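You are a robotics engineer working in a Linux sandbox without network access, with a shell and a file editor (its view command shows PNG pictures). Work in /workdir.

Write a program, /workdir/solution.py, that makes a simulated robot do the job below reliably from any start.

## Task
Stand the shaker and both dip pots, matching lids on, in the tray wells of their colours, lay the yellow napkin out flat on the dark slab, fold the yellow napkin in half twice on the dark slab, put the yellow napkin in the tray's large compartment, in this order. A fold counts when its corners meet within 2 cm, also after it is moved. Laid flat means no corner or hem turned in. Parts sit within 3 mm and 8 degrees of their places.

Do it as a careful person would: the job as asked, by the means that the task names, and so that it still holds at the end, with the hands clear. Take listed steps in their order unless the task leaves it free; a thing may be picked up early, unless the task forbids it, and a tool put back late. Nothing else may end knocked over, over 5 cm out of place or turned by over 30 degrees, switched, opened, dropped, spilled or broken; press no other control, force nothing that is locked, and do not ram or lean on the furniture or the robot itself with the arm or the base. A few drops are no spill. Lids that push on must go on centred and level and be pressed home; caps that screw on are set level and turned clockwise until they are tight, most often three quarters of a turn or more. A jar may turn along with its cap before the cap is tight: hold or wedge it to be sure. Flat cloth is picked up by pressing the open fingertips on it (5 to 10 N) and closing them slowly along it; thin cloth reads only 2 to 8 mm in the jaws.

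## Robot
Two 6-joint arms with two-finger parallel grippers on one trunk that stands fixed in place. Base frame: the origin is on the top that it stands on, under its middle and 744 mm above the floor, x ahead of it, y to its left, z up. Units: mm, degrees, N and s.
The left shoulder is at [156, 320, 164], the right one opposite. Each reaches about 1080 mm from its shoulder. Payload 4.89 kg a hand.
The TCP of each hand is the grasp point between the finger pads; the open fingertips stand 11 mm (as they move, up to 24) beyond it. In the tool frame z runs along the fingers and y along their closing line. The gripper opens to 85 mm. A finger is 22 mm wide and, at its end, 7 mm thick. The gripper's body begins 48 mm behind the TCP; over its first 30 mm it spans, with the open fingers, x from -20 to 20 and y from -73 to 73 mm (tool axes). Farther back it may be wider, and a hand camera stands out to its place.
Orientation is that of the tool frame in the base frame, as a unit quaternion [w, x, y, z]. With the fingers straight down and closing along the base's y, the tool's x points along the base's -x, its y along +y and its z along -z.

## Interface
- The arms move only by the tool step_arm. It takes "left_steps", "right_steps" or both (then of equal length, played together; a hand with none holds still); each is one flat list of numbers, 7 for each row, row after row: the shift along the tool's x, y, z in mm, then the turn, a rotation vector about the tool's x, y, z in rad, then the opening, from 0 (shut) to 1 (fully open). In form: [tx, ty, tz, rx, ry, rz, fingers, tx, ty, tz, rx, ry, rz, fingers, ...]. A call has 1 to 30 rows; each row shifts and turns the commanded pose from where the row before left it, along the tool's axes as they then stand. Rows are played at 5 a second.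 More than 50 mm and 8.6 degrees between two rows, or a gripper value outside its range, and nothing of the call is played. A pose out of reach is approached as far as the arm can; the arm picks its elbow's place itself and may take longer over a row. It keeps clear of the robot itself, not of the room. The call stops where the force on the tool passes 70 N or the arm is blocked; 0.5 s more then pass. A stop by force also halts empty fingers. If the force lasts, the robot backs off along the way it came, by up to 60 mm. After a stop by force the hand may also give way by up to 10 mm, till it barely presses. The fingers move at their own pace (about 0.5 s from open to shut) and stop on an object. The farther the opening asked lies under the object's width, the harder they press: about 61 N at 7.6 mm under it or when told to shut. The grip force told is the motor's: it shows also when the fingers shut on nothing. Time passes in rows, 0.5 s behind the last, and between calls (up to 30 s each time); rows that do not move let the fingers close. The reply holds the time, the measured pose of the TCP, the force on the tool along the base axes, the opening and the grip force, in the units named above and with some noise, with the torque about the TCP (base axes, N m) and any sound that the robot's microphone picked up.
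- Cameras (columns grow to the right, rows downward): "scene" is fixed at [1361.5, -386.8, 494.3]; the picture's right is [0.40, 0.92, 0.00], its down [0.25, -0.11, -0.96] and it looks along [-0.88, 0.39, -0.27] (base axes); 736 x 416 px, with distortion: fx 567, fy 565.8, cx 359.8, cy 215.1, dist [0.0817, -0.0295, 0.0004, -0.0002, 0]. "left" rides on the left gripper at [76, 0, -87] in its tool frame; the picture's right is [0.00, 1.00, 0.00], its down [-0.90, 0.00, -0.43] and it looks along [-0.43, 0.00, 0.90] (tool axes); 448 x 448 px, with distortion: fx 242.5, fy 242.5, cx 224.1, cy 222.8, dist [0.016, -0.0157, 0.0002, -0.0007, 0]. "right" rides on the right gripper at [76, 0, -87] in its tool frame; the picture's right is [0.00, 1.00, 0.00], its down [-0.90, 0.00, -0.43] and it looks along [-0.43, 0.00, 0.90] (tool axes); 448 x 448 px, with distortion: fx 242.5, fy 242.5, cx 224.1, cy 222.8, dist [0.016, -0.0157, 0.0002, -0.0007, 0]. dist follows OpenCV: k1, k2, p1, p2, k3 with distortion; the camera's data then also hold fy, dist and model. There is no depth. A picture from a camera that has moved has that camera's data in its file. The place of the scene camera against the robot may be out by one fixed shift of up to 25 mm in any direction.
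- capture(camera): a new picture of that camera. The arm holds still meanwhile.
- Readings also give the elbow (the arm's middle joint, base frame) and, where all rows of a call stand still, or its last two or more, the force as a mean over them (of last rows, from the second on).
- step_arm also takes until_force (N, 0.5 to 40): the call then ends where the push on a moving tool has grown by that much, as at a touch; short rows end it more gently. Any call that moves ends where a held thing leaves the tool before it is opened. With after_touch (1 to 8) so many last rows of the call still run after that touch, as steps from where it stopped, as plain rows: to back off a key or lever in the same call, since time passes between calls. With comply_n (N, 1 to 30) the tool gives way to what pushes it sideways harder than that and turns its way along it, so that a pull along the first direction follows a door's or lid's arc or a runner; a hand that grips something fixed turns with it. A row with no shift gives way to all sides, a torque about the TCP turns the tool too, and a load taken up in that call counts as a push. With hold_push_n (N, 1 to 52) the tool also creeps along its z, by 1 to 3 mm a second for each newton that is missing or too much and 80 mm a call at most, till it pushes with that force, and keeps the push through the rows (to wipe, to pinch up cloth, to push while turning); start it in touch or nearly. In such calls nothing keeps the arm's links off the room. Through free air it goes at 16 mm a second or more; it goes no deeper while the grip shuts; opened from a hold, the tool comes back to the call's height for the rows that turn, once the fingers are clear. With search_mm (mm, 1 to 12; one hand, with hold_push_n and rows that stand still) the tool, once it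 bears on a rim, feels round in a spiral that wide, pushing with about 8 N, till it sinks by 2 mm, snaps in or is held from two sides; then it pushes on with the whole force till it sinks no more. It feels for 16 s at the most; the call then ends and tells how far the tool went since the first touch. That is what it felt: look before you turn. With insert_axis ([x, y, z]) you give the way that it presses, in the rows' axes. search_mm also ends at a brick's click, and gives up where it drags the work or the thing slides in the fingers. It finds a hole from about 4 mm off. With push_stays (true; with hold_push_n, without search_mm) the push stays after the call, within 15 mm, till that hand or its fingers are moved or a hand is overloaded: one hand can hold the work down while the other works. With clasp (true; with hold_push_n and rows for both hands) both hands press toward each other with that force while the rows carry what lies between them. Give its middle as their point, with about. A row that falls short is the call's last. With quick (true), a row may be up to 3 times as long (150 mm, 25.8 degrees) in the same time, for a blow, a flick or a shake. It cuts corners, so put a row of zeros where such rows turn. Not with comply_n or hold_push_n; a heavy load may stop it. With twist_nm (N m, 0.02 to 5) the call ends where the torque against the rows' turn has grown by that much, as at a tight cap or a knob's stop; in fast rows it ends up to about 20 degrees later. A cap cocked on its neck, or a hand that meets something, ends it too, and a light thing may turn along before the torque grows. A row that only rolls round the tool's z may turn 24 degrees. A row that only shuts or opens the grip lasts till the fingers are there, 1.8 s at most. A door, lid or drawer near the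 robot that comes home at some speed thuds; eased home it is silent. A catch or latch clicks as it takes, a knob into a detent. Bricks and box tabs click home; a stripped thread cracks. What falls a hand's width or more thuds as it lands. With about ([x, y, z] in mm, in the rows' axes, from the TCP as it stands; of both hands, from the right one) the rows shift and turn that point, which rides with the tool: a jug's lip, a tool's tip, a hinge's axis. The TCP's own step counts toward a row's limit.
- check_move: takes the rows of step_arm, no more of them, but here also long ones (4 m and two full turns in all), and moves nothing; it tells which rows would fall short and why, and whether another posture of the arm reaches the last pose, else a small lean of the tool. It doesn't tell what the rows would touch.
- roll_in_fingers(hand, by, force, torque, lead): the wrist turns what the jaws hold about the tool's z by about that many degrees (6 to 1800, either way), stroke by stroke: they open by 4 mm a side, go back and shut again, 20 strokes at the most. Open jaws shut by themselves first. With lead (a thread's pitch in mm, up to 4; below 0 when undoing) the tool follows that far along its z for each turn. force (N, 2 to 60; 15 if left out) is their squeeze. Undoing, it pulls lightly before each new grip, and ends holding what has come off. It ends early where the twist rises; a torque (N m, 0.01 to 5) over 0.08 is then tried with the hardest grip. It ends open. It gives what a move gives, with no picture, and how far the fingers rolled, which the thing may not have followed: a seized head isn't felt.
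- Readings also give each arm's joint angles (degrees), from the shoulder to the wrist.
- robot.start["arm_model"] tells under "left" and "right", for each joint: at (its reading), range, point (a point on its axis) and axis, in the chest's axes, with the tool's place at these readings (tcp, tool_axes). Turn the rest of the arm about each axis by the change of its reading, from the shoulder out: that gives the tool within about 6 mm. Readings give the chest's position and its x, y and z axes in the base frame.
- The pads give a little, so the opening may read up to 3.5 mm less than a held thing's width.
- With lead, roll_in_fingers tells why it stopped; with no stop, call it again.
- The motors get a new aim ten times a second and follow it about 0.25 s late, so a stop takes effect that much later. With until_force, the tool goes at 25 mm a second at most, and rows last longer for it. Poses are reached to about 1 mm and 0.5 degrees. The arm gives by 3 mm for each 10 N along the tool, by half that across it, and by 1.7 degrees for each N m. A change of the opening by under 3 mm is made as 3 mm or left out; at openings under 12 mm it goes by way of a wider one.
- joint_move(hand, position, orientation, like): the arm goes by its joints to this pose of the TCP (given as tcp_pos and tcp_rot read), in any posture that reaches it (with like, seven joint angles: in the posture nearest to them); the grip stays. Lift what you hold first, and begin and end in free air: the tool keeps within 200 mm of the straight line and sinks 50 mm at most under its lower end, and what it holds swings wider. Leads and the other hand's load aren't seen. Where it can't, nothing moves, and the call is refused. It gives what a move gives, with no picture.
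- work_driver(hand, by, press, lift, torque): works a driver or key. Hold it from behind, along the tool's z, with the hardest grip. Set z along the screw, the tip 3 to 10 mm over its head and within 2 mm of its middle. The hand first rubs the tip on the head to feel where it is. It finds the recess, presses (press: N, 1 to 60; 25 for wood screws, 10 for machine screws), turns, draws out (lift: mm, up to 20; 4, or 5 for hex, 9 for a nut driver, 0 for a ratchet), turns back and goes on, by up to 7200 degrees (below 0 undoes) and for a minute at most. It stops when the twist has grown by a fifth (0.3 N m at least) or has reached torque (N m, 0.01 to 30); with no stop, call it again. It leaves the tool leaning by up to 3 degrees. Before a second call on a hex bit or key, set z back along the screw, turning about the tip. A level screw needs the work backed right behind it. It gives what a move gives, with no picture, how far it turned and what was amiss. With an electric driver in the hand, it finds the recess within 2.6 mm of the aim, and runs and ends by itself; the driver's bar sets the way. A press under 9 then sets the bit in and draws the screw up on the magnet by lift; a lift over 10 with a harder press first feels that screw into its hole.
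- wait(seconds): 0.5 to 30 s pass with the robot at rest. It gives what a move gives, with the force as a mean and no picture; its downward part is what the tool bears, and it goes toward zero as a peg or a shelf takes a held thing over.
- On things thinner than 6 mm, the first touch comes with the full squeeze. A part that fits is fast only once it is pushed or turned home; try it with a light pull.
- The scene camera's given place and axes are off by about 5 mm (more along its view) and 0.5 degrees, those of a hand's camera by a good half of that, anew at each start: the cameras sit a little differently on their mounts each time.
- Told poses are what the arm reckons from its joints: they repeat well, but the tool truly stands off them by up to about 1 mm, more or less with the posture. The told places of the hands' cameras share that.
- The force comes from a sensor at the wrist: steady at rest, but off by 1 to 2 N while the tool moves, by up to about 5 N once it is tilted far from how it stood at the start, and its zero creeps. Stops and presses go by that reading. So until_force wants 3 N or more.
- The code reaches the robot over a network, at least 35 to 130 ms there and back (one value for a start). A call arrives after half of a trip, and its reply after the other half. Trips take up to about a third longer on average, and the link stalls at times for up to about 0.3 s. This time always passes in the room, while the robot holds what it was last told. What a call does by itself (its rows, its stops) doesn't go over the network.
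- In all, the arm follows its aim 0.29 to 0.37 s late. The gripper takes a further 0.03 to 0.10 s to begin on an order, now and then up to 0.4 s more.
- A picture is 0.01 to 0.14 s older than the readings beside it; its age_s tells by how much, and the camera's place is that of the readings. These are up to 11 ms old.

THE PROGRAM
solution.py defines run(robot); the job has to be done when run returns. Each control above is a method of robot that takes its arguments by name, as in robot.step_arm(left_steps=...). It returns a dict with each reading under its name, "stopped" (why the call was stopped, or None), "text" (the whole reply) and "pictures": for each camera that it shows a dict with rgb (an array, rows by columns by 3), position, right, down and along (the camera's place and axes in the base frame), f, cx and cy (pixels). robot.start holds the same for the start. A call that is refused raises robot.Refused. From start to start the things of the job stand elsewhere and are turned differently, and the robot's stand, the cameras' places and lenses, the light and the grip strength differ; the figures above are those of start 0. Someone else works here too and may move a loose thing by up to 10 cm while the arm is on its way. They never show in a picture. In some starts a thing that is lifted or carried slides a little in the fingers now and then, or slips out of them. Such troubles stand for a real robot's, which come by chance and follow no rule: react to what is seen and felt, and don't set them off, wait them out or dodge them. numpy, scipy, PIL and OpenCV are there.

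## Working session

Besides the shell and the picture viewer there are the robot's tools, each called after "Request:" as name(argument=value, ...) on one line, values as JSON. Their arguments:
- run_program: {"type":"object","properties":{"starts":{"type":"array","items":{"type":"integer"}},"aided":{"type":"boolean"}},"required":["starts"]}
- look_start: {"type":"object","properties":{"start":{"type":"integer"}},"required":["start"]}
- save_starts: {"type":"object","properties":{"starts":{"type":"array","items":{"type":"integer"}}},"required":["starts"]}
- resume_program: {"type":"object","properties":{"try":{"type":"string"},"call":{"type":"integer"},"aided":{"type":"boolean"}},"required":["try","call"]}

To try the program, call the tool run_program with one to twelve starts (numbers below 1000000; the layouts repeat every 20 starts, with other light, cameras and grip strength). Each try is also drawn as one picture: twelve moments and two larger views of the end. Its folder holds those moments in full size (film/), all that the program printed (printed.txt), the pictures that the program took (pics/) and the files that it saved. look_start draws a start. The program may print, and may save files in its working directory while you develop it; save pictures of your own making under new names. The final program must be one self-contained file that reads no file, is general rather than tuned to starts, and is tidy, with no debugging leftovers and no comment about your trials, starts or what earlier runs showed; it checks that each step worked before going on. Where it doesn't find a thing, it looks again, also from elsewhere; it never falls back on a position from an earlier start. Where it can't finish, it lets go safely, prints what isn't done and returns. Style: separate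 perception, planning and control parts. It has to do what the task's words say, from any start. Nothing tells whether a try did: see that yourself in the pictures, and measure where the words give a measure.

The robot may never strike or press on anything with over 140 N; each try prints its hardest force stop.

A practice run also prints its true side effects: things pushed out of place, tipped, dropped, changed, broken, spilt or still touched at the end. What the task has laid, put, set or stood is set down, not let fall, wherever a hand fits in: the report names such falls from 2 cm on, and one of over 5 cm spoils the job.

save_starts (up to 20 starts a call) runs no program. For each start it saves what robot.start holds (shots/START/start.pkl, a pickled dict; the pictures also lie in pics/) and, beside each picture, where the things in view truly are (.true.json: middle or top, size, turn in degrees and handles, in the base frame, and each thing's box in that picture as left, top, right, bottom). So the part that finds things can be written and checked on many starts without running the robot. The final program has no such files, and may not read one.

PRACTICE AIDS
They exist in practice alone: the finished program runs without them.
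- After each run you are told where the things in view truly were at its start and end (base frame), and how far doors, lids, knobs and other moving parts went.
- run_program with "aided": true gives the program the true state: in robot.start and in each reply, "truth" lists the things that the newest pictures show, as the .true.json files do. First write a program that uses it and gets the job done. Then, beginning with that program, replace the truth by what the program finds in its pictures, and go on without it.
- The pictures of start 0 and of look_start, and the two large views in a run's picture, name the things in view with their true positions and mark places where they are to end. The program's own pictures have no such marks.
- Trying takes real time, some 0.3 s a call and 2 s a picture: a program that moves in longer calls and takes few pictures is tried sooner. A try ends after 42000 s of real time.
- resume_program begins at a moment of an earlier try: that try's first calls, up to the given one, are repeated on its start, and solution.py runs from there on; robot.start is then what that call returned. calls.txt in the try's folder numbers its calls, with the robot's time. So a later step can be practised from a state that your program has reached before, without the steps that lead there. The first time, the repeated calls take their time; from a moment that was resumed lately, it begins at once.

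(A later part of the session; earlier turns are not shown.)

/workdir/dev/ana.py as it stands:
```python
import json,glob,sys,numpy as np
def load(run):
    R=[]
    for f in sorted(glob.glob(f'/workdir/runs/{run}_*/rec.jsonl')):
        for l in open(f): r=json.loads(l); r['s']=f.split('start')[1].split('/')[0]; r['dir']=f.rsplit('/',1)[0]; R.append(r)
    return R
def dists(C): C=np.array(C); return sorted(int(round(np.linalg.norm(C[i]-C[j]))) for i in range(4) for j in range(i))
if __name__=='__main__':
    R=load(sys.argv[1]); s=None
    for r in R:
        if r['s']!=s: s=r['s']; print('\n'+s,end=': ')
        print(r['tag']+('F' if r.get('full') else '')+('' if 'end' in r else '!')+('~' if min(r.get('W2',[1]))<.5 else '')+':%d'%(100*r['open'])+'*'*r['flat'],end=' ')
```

Request:
run_program(starts=[3120,3142,3165,3187,3214,3235,3256,3279,3284,3308,3338,3341], aided=true)

```text
start 3120: the program ran to its end; ended at 1111 s after 492 calls; force stops 0; side effects: none; picture: runs/043_start3120/film.png
truly, at the start (base frame, mm): bamboo tasting tray middle [371.0, 497.0, 5.0], turned -59.0 degrees; salsa pot middle [-82.0, -144.0, 16.0], turned 50.0 degrees; salsa pot lid middle [80.0, -99.0, 8.0], turned -134.0 degrees; guacamole pot middle [105.0, -299.0, 16.0], turned -128.0 degrees; guacamole pot lid middle [194.0, -242.0, 8.0], turned -53.0 degrees; pepper shaker middle [-87.0, 60.0, 24.0], turned -142.0 degrees; yellow napkin middle [242.0, 128.0, 1.0], its own corners [[304.0, 209.0, -3.0], [441.0, 174.0, -4.0], [328.0, 133.0, -2.0], [105.0, 13.0, -3.0]], 43% lying open; dark slab top [222.0, 125.0, -4.0], turned -122.0 degrees; tray's large compartment top [335.0, 476.0, 1.0], turned -59.0 degrees
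truly, at the end (base frame, mm): bamboo tasting tray middle [371.0, 497.0, 5.0], turned -59.0 degrees; salsa pot middle [431.0, 617.0, 21.0], turned 30.0 degrees; salsa pot lid middle [430.0, 617.0, 47.0], turned -144.0 degrees; guacamole pot middle [505.0, 492.0, 21.0], turned 81.0 degrees; guacamole pot lid middle [505.0, 491.0, 47.0], turned -46.0 degrees; pepper shaker middle [467.0, 554.0, 30.0], turned -142.0 degrees; yellow napkin middle [338.0, 474.0, 6.0], its own corners [[447.0, 448.0, 5.0], [441.0, 450.0, 15.0], [437.0, 452.0, 2.0], [440.0, 441.0, 2.0]], 26% lying open; dark slab top [222.0, 125.0, -4.0], turned -122.0 degrees; tray's large compartment top [335.0, 476.0, 1.0], turned -59.0 degrees

start 3142: the program ran to its end; ended at 1073 s after 504 calls; force stops 0; side effects: none; picture: runs/043_start3142/film.png
truly, at the start (base frame, mm): bamboo tasting tray middle [295.0, 448.0, 7.0], turned 180.0 degrees; salsa pot middle [378.0, -238.0, 18.0], turned -100.0 degrees; salsa pot lid middle [160.0, -249.0, 11.0], turned -72.0 degrees; guacamole pot middle [115.0, -133.0, 18.0], turned -111.0 degrees; guacamole pot lid middle [216.0, -370.0, 11.0], turned 45.0 degrees; pepper shaker middle [18.0, -190.0, 26.0], turned 72.0 degrees; yellow napkin middle [248.0, 85.0, 4.0], its own corners [[270.0, 184.0, -1.0], [409.0, 209.0, -1.0], [324.0, 126.0, 1.0], [172.0, -79.0, -1.0]], 43% lying open; dark slab top [269.0, 64.0, -2.0], turned -101.0 degrees; tray's large compartment top [296.0, 490.0, 4.0], turned 180.0 degrees
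truly, at the end (base frame, mm): bamboo tasting tray middle [296.0, 447.0, 7.0], turned 180.0 degrees; salsa pot middle [367.0, 335.0, 23.0], turned -131.0 degrees; salsa pot lid middle [367.0, 334.0, 49.0], turned 114.0 degrees; guacamole pot middle [222.0, 337.0, 23.0], turned -161.0 degrees; guacamole pot lid middle [221.0, 337.0, 49.0], turned -35.0 degrees; pepper shaker middle [294.0, 336.0, 32.0], turned -78.0 degrees; yellow napkin middle [288.0, 491.0, 9.0], its own corners [[215.0, 415.0, 4.0], [222.0, 415.0, 11.0], [214.0, 405.0, 5.0], [217.0, 404.0, 4.0]], 24% lying open; dark slab top [269.0, 64.0, -2.0], turned -101.0 degrees; tray's large compartment top [296.0, 488.0, 4.0], turned 180.0 degrees

start 3165: the program ran to its end; ended at 1737 s after 792 calls; force stops 0; side effects: none; picture: runs/043_start3165/film.png
truly, at the start (base frame, mm): bamboo tasting tray middle [463.0, 421.0, 4.0], turned 165.0 degrees; salsa pot middle [7.0, -131.0, 16.0], turned -96.0 degrees; salsa pot lid middle [219.0, -428.0, 8.0], turned 159.0 degrees; guacamole pot middle [333.0, -335.0, 16.0], turned -44.0 degrees; guacamole pot lid middle [149.0, -209.0, 8.0], turned 102.0 degrees; pepper shaker middle [407.0, -252.0, 25.0], turned 47.0 degrees; yellow napkin middle [297.0, 36.0, -1.0], its own corners [[315.0, 137.0, -5.0], [452.0, 169.0, -6.0], [372.0, 81.0, -4.0], [227.0, -129.0, -5.0]], 43% lying open; dark slab top [318.0, 6.0, -6.0], turned -100.0 degrees; tray's large compartment top [475.0, 466.0, 0.0], turned 165.0 degrees
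truly, at the end (base frame, mm): bamboo tasting tray middle [463.0, 421.0, 4.0], turned 165.0 degrees; salsa pot middle [509.0, 283.0, 22.0], turned 164.0 degrees; salsa pot lid middle [509.0, 284.0, 50.0], turned 80.0 degrees; guacamole pot middle [355.0, 325.0, 22.0], turned -34.0 degrees; guacamole pot lid middle [355.0, 324.0, 50.0], turned -142.0 degrees; pepper shaker middle [431.0, 304.0, 31.0], turned 16.0 degrees; yellow napkin middle [339.0, 3.0, -3.0], its own corners [[246.0, 132.0, -6.0], [447.0, 168.0, -6.0], [479.0, -148.0, 1.0], [342.0, -133.0, -1.0]], 71% lying open; dark slab top [318.0, 6.0, -6.0], turned -100.0 degrees; tray's large compartment top [475.0, 466.0, 0.0], turned 165.0 degrees

start 3187: the program ran to its end; ended at 995 s after 469 calls; force stops 0; side effects: none; picture: runs/043_start3187/film.png
truly, at the start (base frame, mm): bamboo tasting tray middle [310.0, 314.0, 2.0], turned 177.0 degrees; salsa pot middle [309.0, -326.0, 13.0], turned 110.0 degrees; salsa pot lid middle [560.0, -299.0, 5.0], turned -119.0 degrees; guacamole pot middle [473.0, -299.0, 13.0], turned 88.0 degrees; guacamole pot lid middle [182.0, -310.0, 5.0], turned -81.0 degrees; pepper shaker middle [450.0, -438.0, 21.0], turned -66.0 degrees; yellow napkin middle [313.0, -41.0, -2.0], its own corners [[306.0, 61.0, -7.0], [433.0, 124.0, -7.0], [375.0, 20.0, -5.0], [283.0, -219.0, -6.0]], 44% lying open; dark slab top [324.0, -70.0, -8.0], turned -88.0 degrees; tray's large compartment top [313.0, 358.0, -2.0], turned 177.0 degrees
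truly, at the end (base frame, mm): bamboo tasting tray middle [310.0, 315.0, 2.0], turned 177.0 degrees; salsa pot middle [378.0, 196.0, 18.0], turned -179.0 degrees; salsa pot lid middle [378.0, 195.0, 45.0], turned -40.0 degrees; guacamole pot middle [228.0, 206.0, 18.0], turned -101.0 degrees; guacamole pot lid middle [228.0, 206.0, 45.0], turned -161.0 degrees; pepper shaker middle [304.0, 201.0, 27.0], turned -146.0 degrees; yellow napkin middle [310.0, 354.0, 2.0], its own corners [[226.0, 287.0, 3.0], [227.0, 282.0, -2.0], [238.0, 280.0, 7.0], [229.0, 283.0, 7.0]], 26% lying open; dark slab top [324.0, -70.0, -8.0], turned -88.0 degrees; tray's large compartment top [313.0, 358.0, -2.0], turned 177.0 degrees

start 3214: the program ran to its end; ended at 1304 s after 597 calls; force stops 0; side effects: none; picture: runs/043_start3214/film.png
truly, at the start (base frame, mm): bamboo tasting tray middle [341.0, 461.0, 9.0], turned -35.0 degrees; salsa pot middle [297.0, -421.0, 19.0], turned -149.0 degrees; salsa pot lid middle [479.0, -225.0, 12.0], turned 147.0 degrees; guacamole pot middle [411.0, -441.0, 19.0], turned 160.0 degrees; guacamole pot lid middle [418.0, -335.0, 12.0], turned -110.0 degrees; pepper shaker middle [95.0, -279.0, 27.0], turned -41.0 degrees; yellow napkin middle [295.0, 32.0, 5.0], its own corners [[286.0, 133.0, 1.0], [412.0, 199.0, 0.0], [356.0, 94.0, 2.0], [270.0, -146.0, 1.0]], 44% lying open; dark slab top [331.0, 31.0, -1.0], turned -96.0 degrees; tray's large compartment top [316.0, 428.0, 5.0], turned -35.0 degrees
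truly, at the end (base frame, mm): bamboo tasting tray middle [340.0, 461.0, 9.0], turned -35.0 degrees; salsa pot middle [343.0, 592.0, 25.0], turned 131.0 degrees; salsa pot lid middle [342.0, 593.0, 50.0], turned 44.0 degrees; guacamole pot middle [461.0, 509.0, 25.0], turned 79.0 degrees; guacamole pot lid middle [461.0, 509.0, 50.0], turned -93.0 degrees; pepper shaker middle [402.0, 550.0, 33.0], turned 53.0 degrees; yellow napkin middle [314.0, 432.0, 9.0], its own corners [[416.0, 450.0, 6.0], [423.0, 448.0, 7.0], [424.0, 452.0, 7.0], [421.0, 444.0, 10.0]], 27% lying open; dark slab top [331.0, 31.0, -1.0], turned -96.0 degrees; tray's large compartment top [316.0, 428.0, 5.0], turned -35.0 degrees

start 3235: the program ran to its end; ended at 1318 s after 643 calls; force stops 0; side effects: none; picture: runs/043_start3235/film.png
truly, at the start (base frame, mm): bamboo tasting tray middle [295.0, 412.0, 1.0], turned -156.0 degrees; salsa pot middle [394.0, -447.0, 12.0], turned 70.0 degrees; salsa pot lid middle [495.0, -461.0, 4.0], turned 96.0 degrees; guacamole pot middle [476.0, -316.0, 12.0], turned -3.0 degrees; guacamole pot lid middle [375.0, -297.0, 4.0], turned 92.0 degrees; pepper shaker middle [245.0, -348.0, 21.0], turned 85.0 degrees; yellow napkin middle [327.0, -14.0, -4.0], its own corners [[315.0, 87.0, -9.0], [439.0, 156.0, -9.0], [386.0, 49.0, -7.0], [308.0, -193.0, -8.0]], 44% lying open; dark slab top [302.0, -7.0, -10.0], turned -84.0 degrees; tray's large compartment top [277.0, 454.0, -4.0], turned -156.0 degrees
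truly, at the end (base frame, mm): bamboo tasting tray middle [294.0, 411.0, 1.0], turned -156.0 degrees; salsa pot middle [415.0, 334.0, 18.0], turned -34.0 degrees; salsa pot lid middle [415.0, 333.0, 46.0], turned -134.0 degrees; guacamole pot middle [270.0, 268.0, 18.0], turned -83.0 degrees; guacamole pot lid middle [270.0, 268.0, 46.0], turned 16.0 degrees; pepper shaker middle [343.0, 300.0, 27.0], turned -35.0 degrees; yellow napkin middle [264.0, 447.0, -1.0], its own corners [[217.0, 345.0, -3.0], [222.0, 340.0, 1.0], [224.0, 353.0, 1.0], [228.0, 348.0, 1.0]], 27% lying open; dark slab top [302.0, -7.0, -10.0], turned -84.0 degrees; tray's large compartment top [276.0, 453.0, -4.0], turned -156.0 degrees

start 3256: the program ran to its end; ended at 1236 s after 567 calls; force stops 0; side effects: none; picture: runs/043_start3256/film.png
truly, at the start (base frame, mm): bamboo tasting tray middle [216.0, 193.0, 7.0], turned -89.0 degrees; salsa pot middle [224.0, -494.0, 19.0], turned 10.0 degrees; salsa pot lid middle [-4.0, -259.0, 11.0], turned 55.0 degrees; guacamole pot middle [274.0, -637.0, 19.0], turned -171.0 degrees; guacamole pot lid middle [379.0, -445.0, 11.0], turned -37.0 degrees; pepper shaker middle [208.0, -389.0, 28.0], turned -48.0 degrees; yellow napkin middle [255.0, -134.0, 2.0], its own corners [[266.0, -33.0, -2.0], [401.0, 8.0, -3.0], [326.0, -85.0, -1.0], [198.0, -305.0, -2.0]], 43% lying open; dark slab top [261.0, -138.0, -3.0], turned -93.0 degrees; tray's large compartment top [169.0, 193.0, 3.0], turned -89.0 degrees; wooden rolling pin middle [-54.0, -961.0, 177.0], turned -85.0 degrees
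truly, at the end (base frame, mm): bamboo tasting tray middle [216.0, 194.0, 7.0], turned -89.0 degrees; salsa pot middle [339.0, 277.0, 25.0], turned -70.0 degrees; salsa pot lid middle [339.0, 276.0, 54.0], turned -175.0 degrees; guacamole pot middle [341.0, 114.0, 25.0], turned -81.0 degrees; guacamole pot lid middle [341.0, 113.0, 54.0], turned 137.0 degrees; pepper shaker middle [338.0, 195.0, 34.0], turned -108.0 degrees; yellow napkin middle [167.0, 194.0, 5.0], its own corners [[252.0, 271.0, 3.0], [236.0, 274.0, 4.0], [235.0, 271.0, 3.0], [250.0, 266.0, 5.0]], 26% lying open; dark slab top [261.0, -138.0, -3.0], turned -93.0 degrees; tray's large compartment top [169.0, 193.0, 3.0], turned -89.0 degrees

start 3279: the program ran to its end; ended at 1583 s after 759 calls; force stops 0; side effects: none; picture: runs/043_start3279/film.png
truly, at the start (base frame, mm): bamboo tasting tray middle [315.0, 385.0, 0.0], turned 7.0 degrees; salsa pot middle [20.0, -229.0, 10.0], turned -87.0 degrees; salsa pot lid middle [188.0, -298.0, 3.0], turned -177.0 degrees; guacamole pot middle [429.0, -447.0, 10.0], turned -31.0 degrees; guacamole pot lid middle [265.0, -375.0, 3.0], turned 15.0 degrees; pepper shaker middle [335.0, -255.0, 19.0], turned 108.0 degrees; yellow napkin middle [292.0, 9.0, -4.0], its own corners [[291.0, 112.0, -8.0], [421.0, 166.0, -9.0], [357.0, 67.0, -7.0], [250.0, -173.0, -8.0]], 43% lying open; dark slab top [306.0, -3.0, -10.0], turned -96.0 degrees; tray's large compartment top [321.0, 343.0, -4.0], turned 7.0 degrees
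truly, at the end (base frame, mm): bamboo tasting tray middle [315.0, 383.0, 0.0], turned 8.0 degrees; salsa pot middle [228.0, 482.0, 16.0], turned 119.0 degrees; salsa pot lid middle [228.0, 481.0, 42.0], turned 104.0 degrees; guacamole pot middle [372.0, 503.0, 16.0], turned -177.0 degrees; guacamole pot lid middle [371.0, 504.0, 42.0], turned -93.0 degrees; pepper shaker middle [300.0, 492.0, 25.0], turned 28.0 degrees; yellow napkin middle [387.0, 29.0, -6.0], its own corners [[213.0, 154.0, -9.0], [277.0, -158.0, -9.0], [516.0, -88.0, -8.0], [487.0, 181.0, -9.0]], 76% lying open; dark slab top [306.0, -3.0, -10.0], turned -96.0 degrees; tray's large compartment top [321.0, 341.0, -4.0], turned 8.0 degrees

start 3284: the program ran to its end; ended at 1184 s after 532 calls; force stops 0; side effects: none; picture: runs/043_start3284/film.png
truly, at the start (base frame, mm): bamboo tasting tray middle [379.0, 457.0, 5.0], turned 152.0 degrees; salsa pot middle [67.0, -159.0, 17.0], turned -101.0 degrees; salsa pot lid middle [173.0, -348.0, 9.0], turned -137.0 degrees; guacamole pot middle [434.0, -200.0, 17.0], turned -57.0 degrees; guacamole pot lid middle [344.0, -374.0, 9.0], turned 150.0 degrees; pepper shaker middle [221.0, -188.0, 26.0], turned -128.0 degrees; yellow napkin middle [263.0, 79.0, 1.0], its own corners [[279.0, 180.0, -4.0], [415.0, 213.0, -4.0], [336.0, 127.0, -2.0], [199.0, -89.0, -4.0]], 43% lying open; dark slab top [307.0, 65.0, -5.0], turned -96.0 degrees; tray's large compartment top [400.0, 498.0, 1.0], turned 152.0 degrees
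truly, at the end (base frame, mm): bamboo tasting tray middle [379.0, 457.0, 5.0], turned 152.0 degrees; salsa pot middle [393.0, 312.0, 23.0], turned 115.0 degrees; salsa pot lid middle [393.0, 311.0, 51.0], turned 153.0 degrees; guacamole pot middle [253.0, 386.0, 23.0], turned -126.0 degrees; guacamole pot lid middle [252.0, 386.0, 51.0], turned -57.0 degrees; pepper shaker middle [322.0, 349.0, 32.0], turned 119.0 degrees; yellow napkin middle [400.0, 497.0, 5.0], its own corners [[502.0, 537.0, 6.0], [501.0, 528.0, 15.0], [503.0, 525.0, 2.0], [505.0, 522.0, 2.0]], 26% lying open; dark slab top [307.0, 65.0, -5.0], turned -96.0 degrees; tray's large compartment top [400.0, 498.0, 1.0], turned 152.0 degrees

start 3308: the program ran to its end; ended at 1337 s after 648 calls; force stops 0; side effects: none; picture: runs/043_start3308/film.png
truly, at the start (base frame, mm): bamboo tasting tray middle [325.0, 463.0, 6.0], turned 74.0 degrees; salsa pot middle [343.0, -161.0, 17.0], turned 150.0 degrees; salsa pot lid middle [449.0, -137.0, 9.0], turned -31.0 degrees; guacamole pot middle [418.0, -297.0, 17.0], turned -87.0 degrees; guacamole pot lid middle [231.0, -295.0, 9.0], turned 124.0 degrees; pepper shaker middle [242.0, -121.0, 26.0], turned -90.0 degrees; yellow napkin middle [215.0, 146.0, 1.0], its own corners [[201.0, 247.0, -3.0], [324.0, 317.0, -4.0], [272.0, 211.0, -2.0], [199.0, -32.0, -3.0]], 43% lying open; dark slab top [298.0, 112.0, -4.0], turned -92.0 degrees; tray's large compartment top [368.0, 451.0, 2.0], turned 74.0 degrees
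truly, at the end (base frame, mm): bamboo tasting tray middle [324.0, 463.0, 6.0], turned 74.0 degrees; salsa pot middle [190.0, 421.0, 23.0], turned 160.0 degrees; salsa pot lid middle [191.0, 421.0, 50.0], turned 55.0 degrees; guacamole pot middle [233.0, 570.0, 23.0], turned 82.0 degrees; guacamole pot lid middle [234.0, 570.0, 50.0], turned 74.0 degrees; pepper shaker middle [210.0, 495.0, 32.0], turned -170.0 degrees; yellow napkin middle [346.0, 134.0, 6.0], its own corners [[268.0, 103.0, 2.0], [340.0, 219.0, 7.0], [397.0, 116.0, -3.0], [343.0, -28.0, -4.0]], 37% lying open; dark slab top [298.0, 112.0, -4.0], turned -92.0 degrees; tray's large compartment top [367.0, 451.0, 2.0], turned 74.0 degrees

start 3338: the program ran to its end; ended at 1329 s after 591 calls; force stops 0; side effects: none; picture: runs/043_start3338/film.png
truly, at the start (base frame, mm): bamboo tasting tray middle [356.0, 391.0, 1.0], turned 94.0 degrees; salsa pot middle [229.0, -448.0, 11.0], turned 121.0 degrees; salsa pot lid middle [183.0, -323.0, 4.0], turned 97.0 degrees; guacamole pot middle [460.0, -287.0, 11.0], turned 51.0 degrees; guacamole pot lid middle [235.0, -241.0, 4.0], turned 2.0 degrees; pepper shaker middle [342.0, -363.0, 20.0], turned -177.0 degrees; yellow napkin middle [294.0, 39.0, -4.0], its own corners [[299.0, 141.0, -8.0], [431.0, 189.0, -9.0], [362.0, 92.0, -7.0], [245.0, -135.0, -8.0]], 43% lying open; dark slab top [318.0, 12.0, -9.0], turned -93.0 degrees; tray's large compartment top [400.0, 395.0, -3.0], turned 94.0 degrees
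truly, at the end (base frame, mm): bamboo tasting tray middle [356.0, 391.0, 1.0], turned 94.0 degrees; salsa pot middle [245.0, 306.0, 17.0], turned 41.0 degrees; salsa pot lid middle [244.0, 306.0, 45.0], turned 17.0 degrees; guacamole pot middle [234.0, 458.0, 17.0], turned 11.0 degrees; guacamole pot lid middle [234.0, 458.0, 45.0], turned 17.0 degrees; pepper shaker middle [241.0, 383.0, 26.0], turned -167.0 degrees; yellow napkin middle [394.0, 390.0, 1.0], its own corners [[327.0, 307.0, 1.0], [325.0, 306.0, -3.0], [330.0, 304.0, 5.0], [316.0, 309.0, 2.0]], 26% lying open; dark slab top [318.0, 12.0, -9.0], turned -93.0 degrees; tray's large compartment top [399.0, 395.0, -3.0], turned 94.0 degrees

start 3341: the program ran to its end; ended at 933 s after 444 calls; force stops 0; side effects: none; picture: runs/043_start3341/film.png
truly, at the start (base frame, mm): bamboo tasting tray middle [312.0, 471.0, 7.0], turned -170.0 degrees; salsa pot middle [359.0, -258.0, 18.0], turned -30.0 degrees; salsa pot lid middle [431.0, -149.0, 10.0], turned -138.0 degrees; guacamole pot middle [449.0, -337.0, 18.0], turned 132.0 degrees; guacamole pot lid middle [229.0, -128.0, 10.0], turned 9.0 degrees; pepper shaker middle [187.0, -247.0, 27.0], turned 53.0 degrees; yellow napkin middle [213.0, 129.0, 2.0], its own corners [[220.0, 231.0, -2.0], [353.0, 276.0, -3.0], [281.0, 181.0, 0.0], [160.0, -44.0, -3.0]], 43% lying open; dark slab top [284.0, 98.0, -3.0], turned -92.0 degrees; tray's large compartment top [304.0, 514.0, 3.0], turned -170.0 degrees
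truly, at the end (base frame, mm): bamboo tasting tray middle [311.0, 471.0, 7.0], turned -170.0 degrees; salsa pot middle [405.0, 370.0, 24.0], turned -46.0 degrees; salsa pot lid middle [406.0, 370.0, 51.0], turned -61.0 degrees; guacamole pot middle [256.0, 344.0, 24.0], turned -49.0 degrees; guacamole pot lid middle [256.0, 344.0, 51.0], turned -61.0 degrees; pepper shaker middle [332.0, 357.0, 32.0], turned -166.0 degrees; yellow napkin middle [303.0, 514.0, 5.0], its own corners [[387.0, 453.0, 3.0], [394.0, 452.0, 5.0], [394.0, 454.0, 6.0], [392.0, 453.0, 8.0]], 26% lying open; dark slab top [284.0, 98.0, -3.0], turned -92.0 degrees; tray's large compartment top [304.0, 514.0, 3.0], turned -170.0 degrees
```

```bash
cd /workdir; ls; ls dev | head -100; wc -l src/*; ls -d runs/* 2>/dev/null | tail -3; ls
```

```text
__pycache__
dev
pics
runs
shots
solution.py
src
start0
a.png
an10.py
an11.py
an12.py
an13.py
an14.py
an15.py
an16.py
an17.py
an18.py
an19.py
an2.py
an20.py
an21.py
an22.py
an23.py
an24.py
an25.py
an26.py
an27.py
an28.py
an3.py
an4.py
an5.py
an6.py
an7.py
an8.py
an9.py
ana.py
b.png
base.py
cal.pk
caps.py
cl.py
clog.sh
data.py
drop.py
e1.py
e10.py
e11.py
e12.py
e13.py
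e2.py
e20.py
e21.py
e22.py
e3.py
e30.py
e31.py
e32.py
e33.py
e34.py
e35.py
e36.py
e37.py
e38.py
e39.py
e4.py
e40.py
e41.py
e42.py
e43.py
e44.py
e45.py
e46.py
e47.py
e48.py
e49.py
e5.py
e50.py
e6.py
e7.py
e_mock.py
ed.py
fin.sh
harness.py
hg.py
kin.py
lay.py
lids.pk
log.sh
lying.py
m0.png
m1.png
m_lying.py
m_rigid.py
mk.sh
mock.py
mont.py
mt.sh
naps.py
naps2.py
old
outl.py
outl2.py
p1.py
pole.py
raw.py
rg.sh
st_meas.py
   150 src/00_head.py
   181 src/10_view.py
   331 src/15_things.py
    80 src/17_strays.py
   126 src/20_napkin.py
    95 src/30_kin.py
   223 src/40_plan.py
   449 src/45_drape.py
   204 src/50_control.py
   129 src/52_draping.py
   163 src/55_eyes.py
   173 src/60_rigid.py
   129 src/70_folding.py
    25 src/90_run.py
  2458 total
runs/043_start3308
runs/043_start3338
runs/043_start3341
__pycache__
dev
pics
runs
shots
solution.py
src
start0
```

```bash
cd /workdir; cat dev/rg.sh; cat dev/fin.sh; cat dev/mt.sh; cat dev/e50.py; cat dev/an3.py | head -60
```

```text
grep -E "^(${2:-RIGID|grey|red|green|napkin|put|nudge|CAL})" /workdir/runs/$1_*/log.txt | sed "s/.*_start//; s/.log.txt//; s/put ('\(...\)[a-z]*', '\(.\)[a-z]*') \(.\)[a-z]* /\1\2 \3/; s/ False//; s/ True/ T/; s/nudge/n/" | cut -c1-130 | awk -F: '{if($1!=p){printf "\n%s:",$1;p=$1}; $1=""; printf "%s |",$0}' | cut -c1-${3:-900}; echo
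#!/bin/bash
cd /workdir; cat src/*.py > solution.py; python3 -m py_compile solution.py; python3 dev/undef.py x; wc solution.py
#!/bin/bash
cd /workdir; rm -rf /tmp/mock/000_start3; dev/mk.sh "$@"; MOCK=1 python3 dev/mock.py 3 runs/021_start303/cap001.pk | tail -4; grep -E "TROUBLE|Error|line " /tmp/mock/000_start3/log.txt | tail -4 | cut -c1-200; wc -l /tmp/mock/000_start3/rec.jsonl
class F50(LabFolding):
    LOOKS=16
    def after(s,was,st,nap):
        Turnover.LEANS=s.LOW if st==2 else s.ALL
        if s.n>s.LOOKS: raise Stop
def main(robot):
    eyes=prepare(robot); k=startno()//20%12; F50.ALL=Turnover.LEANS; F50.LOW=Turnover.LEANS[(2,3,1)[k%3]:]
    if not MOCK:
        del eyes.THINGS; R,G=('red','lid'),('green','lid'); Flipping.FLIP=[R] if k%2 else [G]; Flipping.TRIES=5
        ok=Flipping(eyes).run(); print('left',ok); report_rigid(robot)
    try: print('left',F50(eyes).run())
    except Stop: pass
from ana import *
import itertools
V=len(sys.argv)>2
for s,G in itertools.groupby(load(sys.argv[1]),lambda r:r['s']):
    G=list(G)
    def one(r):
        D=dists(r['C1']); P=r.get('pinches',[])
        grip='' if len(P)<=1 and not(V and r['tag'] in sys.argv[2]) else '('+';'.join(','.join('%g>%g/%d'%tuple(x[1:]) for x in p) for p in P)+')'
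        lost='~' if r.get('held') and r['W'] and min(x[2] for x in r['W'][-1])<1 else ''
        return r['tag']+'!'*(not r.get('held'))+lost+grip+' '+str({'s':'%d%%'%(100*r['open'])+('/%d'%D[0] if r['open']>.85 else ''),'f1':D[:2],'a':D[:2]}.get('s' if r['tag'][0]=='s' else r['tag'],D[-1])).replace(' ','')+'=%d'%r['judged']
    print(s,*G[0]['var'].values(),':',' | '.join(map(one,G[1:])),'t%d'%G[-1]['t'])
```

```bash
cd /workdir/dev; python3 an3.py 043; cd ..; bash dev/rg.sh 043 "DROP|Trouble|put laid|FLIP|TURN|RIGID|left" 700
```

```text
3120 : s 67%=0 | sl 67%=0 | sh 95%/314=1 | sm 95%/311=1 | f1 [13,16]=2 | a [8,15]=2 | f2 14=3 | b 16=3 | in 16=4 t1111
3142 : s 67%=0 | sl 67%=0 | sh 96%/296=0 | sl 94%/293=0 | sh 99%/315=1 | sm 97%/314=1 | f1 [9,17]=2 | a [7,20]=2 | f2 13=3 | b 15=3 | in 14=4 t1072
3165 : s 66%=0 | sl 66%=0 | sh 97%/312=1 | sm 97%/320=1 | f1 [8,9]=2 | a [7,8]=2 | f2 6=3 | b 11=3 | in 9=0 | st 32%=0 | sl 34%=0 | s 40%=0 | s 79%=0 | s 84%=0 | s 74%=0 | s 71%=0 t1736
3187 : s 68%=0 | sl 68%=0 | sh 93%/313=1 | sm 93%/309=1 | f1 [9,10]=2 | a [8,10]=2 | f2 15=3 | b 19=3 | in 14=4 t994
3214 : s 69%=0 | sl 69%=0 | sh 97%/314=1 | sm 96%/317=1 | f1 [4,12]=2 | a [8,13]=2 | f2 14=3 | b 14=3 | in 9=4 t1303
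3235 : s 67%=0 | sl 67%=0 | sh 97%/314=1 | sm 96%/313=1 | f1 [3,10]=2 | a [2,12]=2 | f2 20=3 | b 12=3 | in 13=4 t1318
3256 : s 69%=0 | sl 68%=0 | sh 97%/313=1 | sm 97%/314=1 | f1 [7,8]=2 | a [8,9]=2 | f2 18=3 | b 16=3 | in 17=4 t1235
3279 : s 64%=0 | sl 64%=0 | sh 94%/295=0 | sl 94%/296=0 | sh 98%/311=1 | sm 98%/312=1 | f1 [8,11]=2 | a [9,13]=2 | f2 14=3 | b 13=3 | in 13=0 | st 44%=0 | s 66%=0 | s 76%=0 | s 81%=0 | s 76%=0 t1583
3284 : s 67%=0 | sl 68%=0 | sh 95%/314=1 | sm 96%/312=1 | f1 [8,8]=2 | a [7,7]=2 | f2 17=3 | b 16=3 | in 16=4 t1183
3308 : sl 43%=0 | s 68%=0 | sl 67%=0 | sh 97%/312=1 | sm 96%/317=1 | f1 [5,5]=2 | a [6,9]=2 | f2 6=3 | b 6=3 | in 5=0 | st 38%=0 | sl 38%=0 | st 40%=0 | st 48%=0 | st 42%=0 | st 37%=0 t1336
3338 : s 68%=0 | sl 68%=0 | sh 94%/315=1 | sm 95%/312=1 | f1 [4,8]=2 | a [6,8]=2 | f2 10=3 | b 15=3 | in 15=4 t1329
3341 : s 57%=0 | sl 61%=0 | sh 97%/315=1 | sm 97%/314=1 | f1 [5,7]=2 | a [9,9]=2 | f2 9=3 | b 9=3 | in 8=4 t932

3120: Trouble  flipped. | DROP green lid cap 57 tilt 143 z 1 at [125. 235.] found (1.7, 140) astray | put laid 46 true 0 found 0.6 0 | left T | RIGID 0.6/z5/t0 1.8/z5/t0 1.0/z5/t0 1.0/z39/t0 1.0/z39/t0 | left () |
3142: Trouble  flipped. | DROP red lid cap 52 tilt 145 z 2 at [-338.  -43.] found (1.7, 143) astray | put laid 46 true 0 found 2.2 0 | left T | RIGID 2.1/z6/t0 1.8/z6/t0 2.1/z6/t0 1.0/z39/t0 1.0/z39/t0 | left () |
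3165: Trouble  the fingers didn't get round the green pot. | Trouble  flipped. | DROP green lid cap 93 tilt 144 z 1 at [-463.   65.] found (0.7, 139) astray | put laid 46 true 0 found 0.8 0 | left T | RIGID 0.7/z6/t0 1.0/z6/t0 0.9/z6/t0 1.0/z42/t0 1.0/z42/t0 |
3187: Trouble  flipped. | DROP red lid cap 52 tilt 143 z 1 at [-289. -152.] found (1.2, 142) astray | put laid 46 true 0 found 0.6 0 | left T | RIGID 0.2/z6/t0 1.0/z6/t0 2.1/z6/t0 1.0/z40/t0 0.0/z40/t0 | left () |
3214: Trouble  a move stopped in row 9 (right hand)  the held thing left the tool; the commanded pose is now the measured one. | put laid 90 true 98 found 1.7 96 | Trouble  flipped. | DROP green lid cap 83 tilt 142 z 1 at [298. 362.] found (1.9, 144) astray | put laid 138 true 142 found 1.3 140 | put laid 46 true 0 found 1.0 0 | left T | RIGID 1.0/z6/t0 1.5/z6/t0 0.8/z6/t0 1.4/z39/t0 0.0/z39/t0 | left () |
3235: Trouble  flipped. | DROP red lid cap 52 tilt 142 z 0 at [-777.  160.] found (1.7, 138) astray | Trouble  a move stopped in row 2 (right hand)  the held thing left the tool; the commanded pose is now the measured one. | DROP red lid cap 64 tilt 142 z 0 at [-775.  157.] found (1.3, 139) astray | put laid 138 true 142 found 0.5 146 | put laid 138 true 142 found 1.4 144 | Trouble  a move stopped in row 6 (left hand)  the held thing left the tool; the commanded pose is now the measured one. | DROP red lid cap 84 tilt 0 z 0 at [-385.   44.] found (0.8, 0)  | Trouble  a move stopped in row 30 (left hand)  the held thing left the tool; the commanded pose is now the measured one. | left T | RIG
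3256: Trouble  the fingers didn't get round the green pot. | Trouble  flipped. | DROP green lid cap 69 tilt 141 z 1 at [-188.  198.] found (125.5, 0) astray | Trouble  the fingers didn't get round the green lid. | DROP green lid cap 85 tilt 141 z 1 at [-187.  198.] found (2.5, 140) astray | put laid 46 true 0 found 0.9 0 | left T | RIGID 1.7/z6/t0 1.3/z6/t0 1.9/z6/t0 1.0/z43/t0 1.0/z43/t0 | left () |
3279: Trouble  the red pot isn't to be seen. | Trouble  flipped. | DROP red lid cap 67 tilt 142 z 0 at [ 394. -226.] found (0.8, 140) astray | put laid 46 true 0 found 1.4 0 | left T | RIGID 1.6/z6/t0 1.4/z6/t0 0.8/z6/t0 1.0/z39/t0 1.4/z39/t0 |
3284: Trouble  a move stopped in row 3 (right hand)  the held thing left the tool; the commanded pose is now the measured one. | Trouble  flipped. | DROP green lid cap 65 tilt 142 z 1 at [-726. -174.] found (0.7, 138) astray | put laid 138 true 142 found 1.9 142 | put laid 46 true 0 found 1.0 0 | left T | RIGID 0.7/z6/t0 1.3/z6/t0 1.3/z6/t0 1.0/z43/t0 1.0/z43/t0 | left () |
3308: Trouble  flipped. | DROP red lid cap 52 tilt 142 z 0 at [  67. -246.] found (1.8, 141) astray | put laid 46 true 0 found 0.9 0 | left T | RIGID 1.0/z6/t0 1.2/z6/t0 1.3/z6/t0 2.0/z41/t0 1.0/z41/t0 |
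3338: Trouble  the fingers didn't get round the grey shaker. | Trouble  flipped. | DROP green lid cap 70 tilt 142 z 1 at [-141. -443.] found (1.1, 143) astray | Trouble  the fingers didn't get round the green lid. | DROP green lid cap 81 tilt 142 z 1 at [-140. -442.] found (1.7, 144) astray | put laid 138 true 142 found 1.4 145 | put laid 138 true 142 found 0.3 143 | put laid 46 true 0 found 1.5 0 | left T | RIGID 0.5/z6/t0 1.8/z6/t0 1.2/z6/t0 1.4/z40/t0 0.0/z40/t0 | left () |
3341: Trouble  flipped. | DROP red lid cap 52 tilt 142 z 2 at [-536.  -25.] found (3.0, 143) astray | put laid 46 true 0 found 1.2 0 | left T | RIGID 0.9/z6/t0 0.4/z6/t0 0.8/z6/t0 1.0/z40/t0 0.0/z40/t0 | left () |
```

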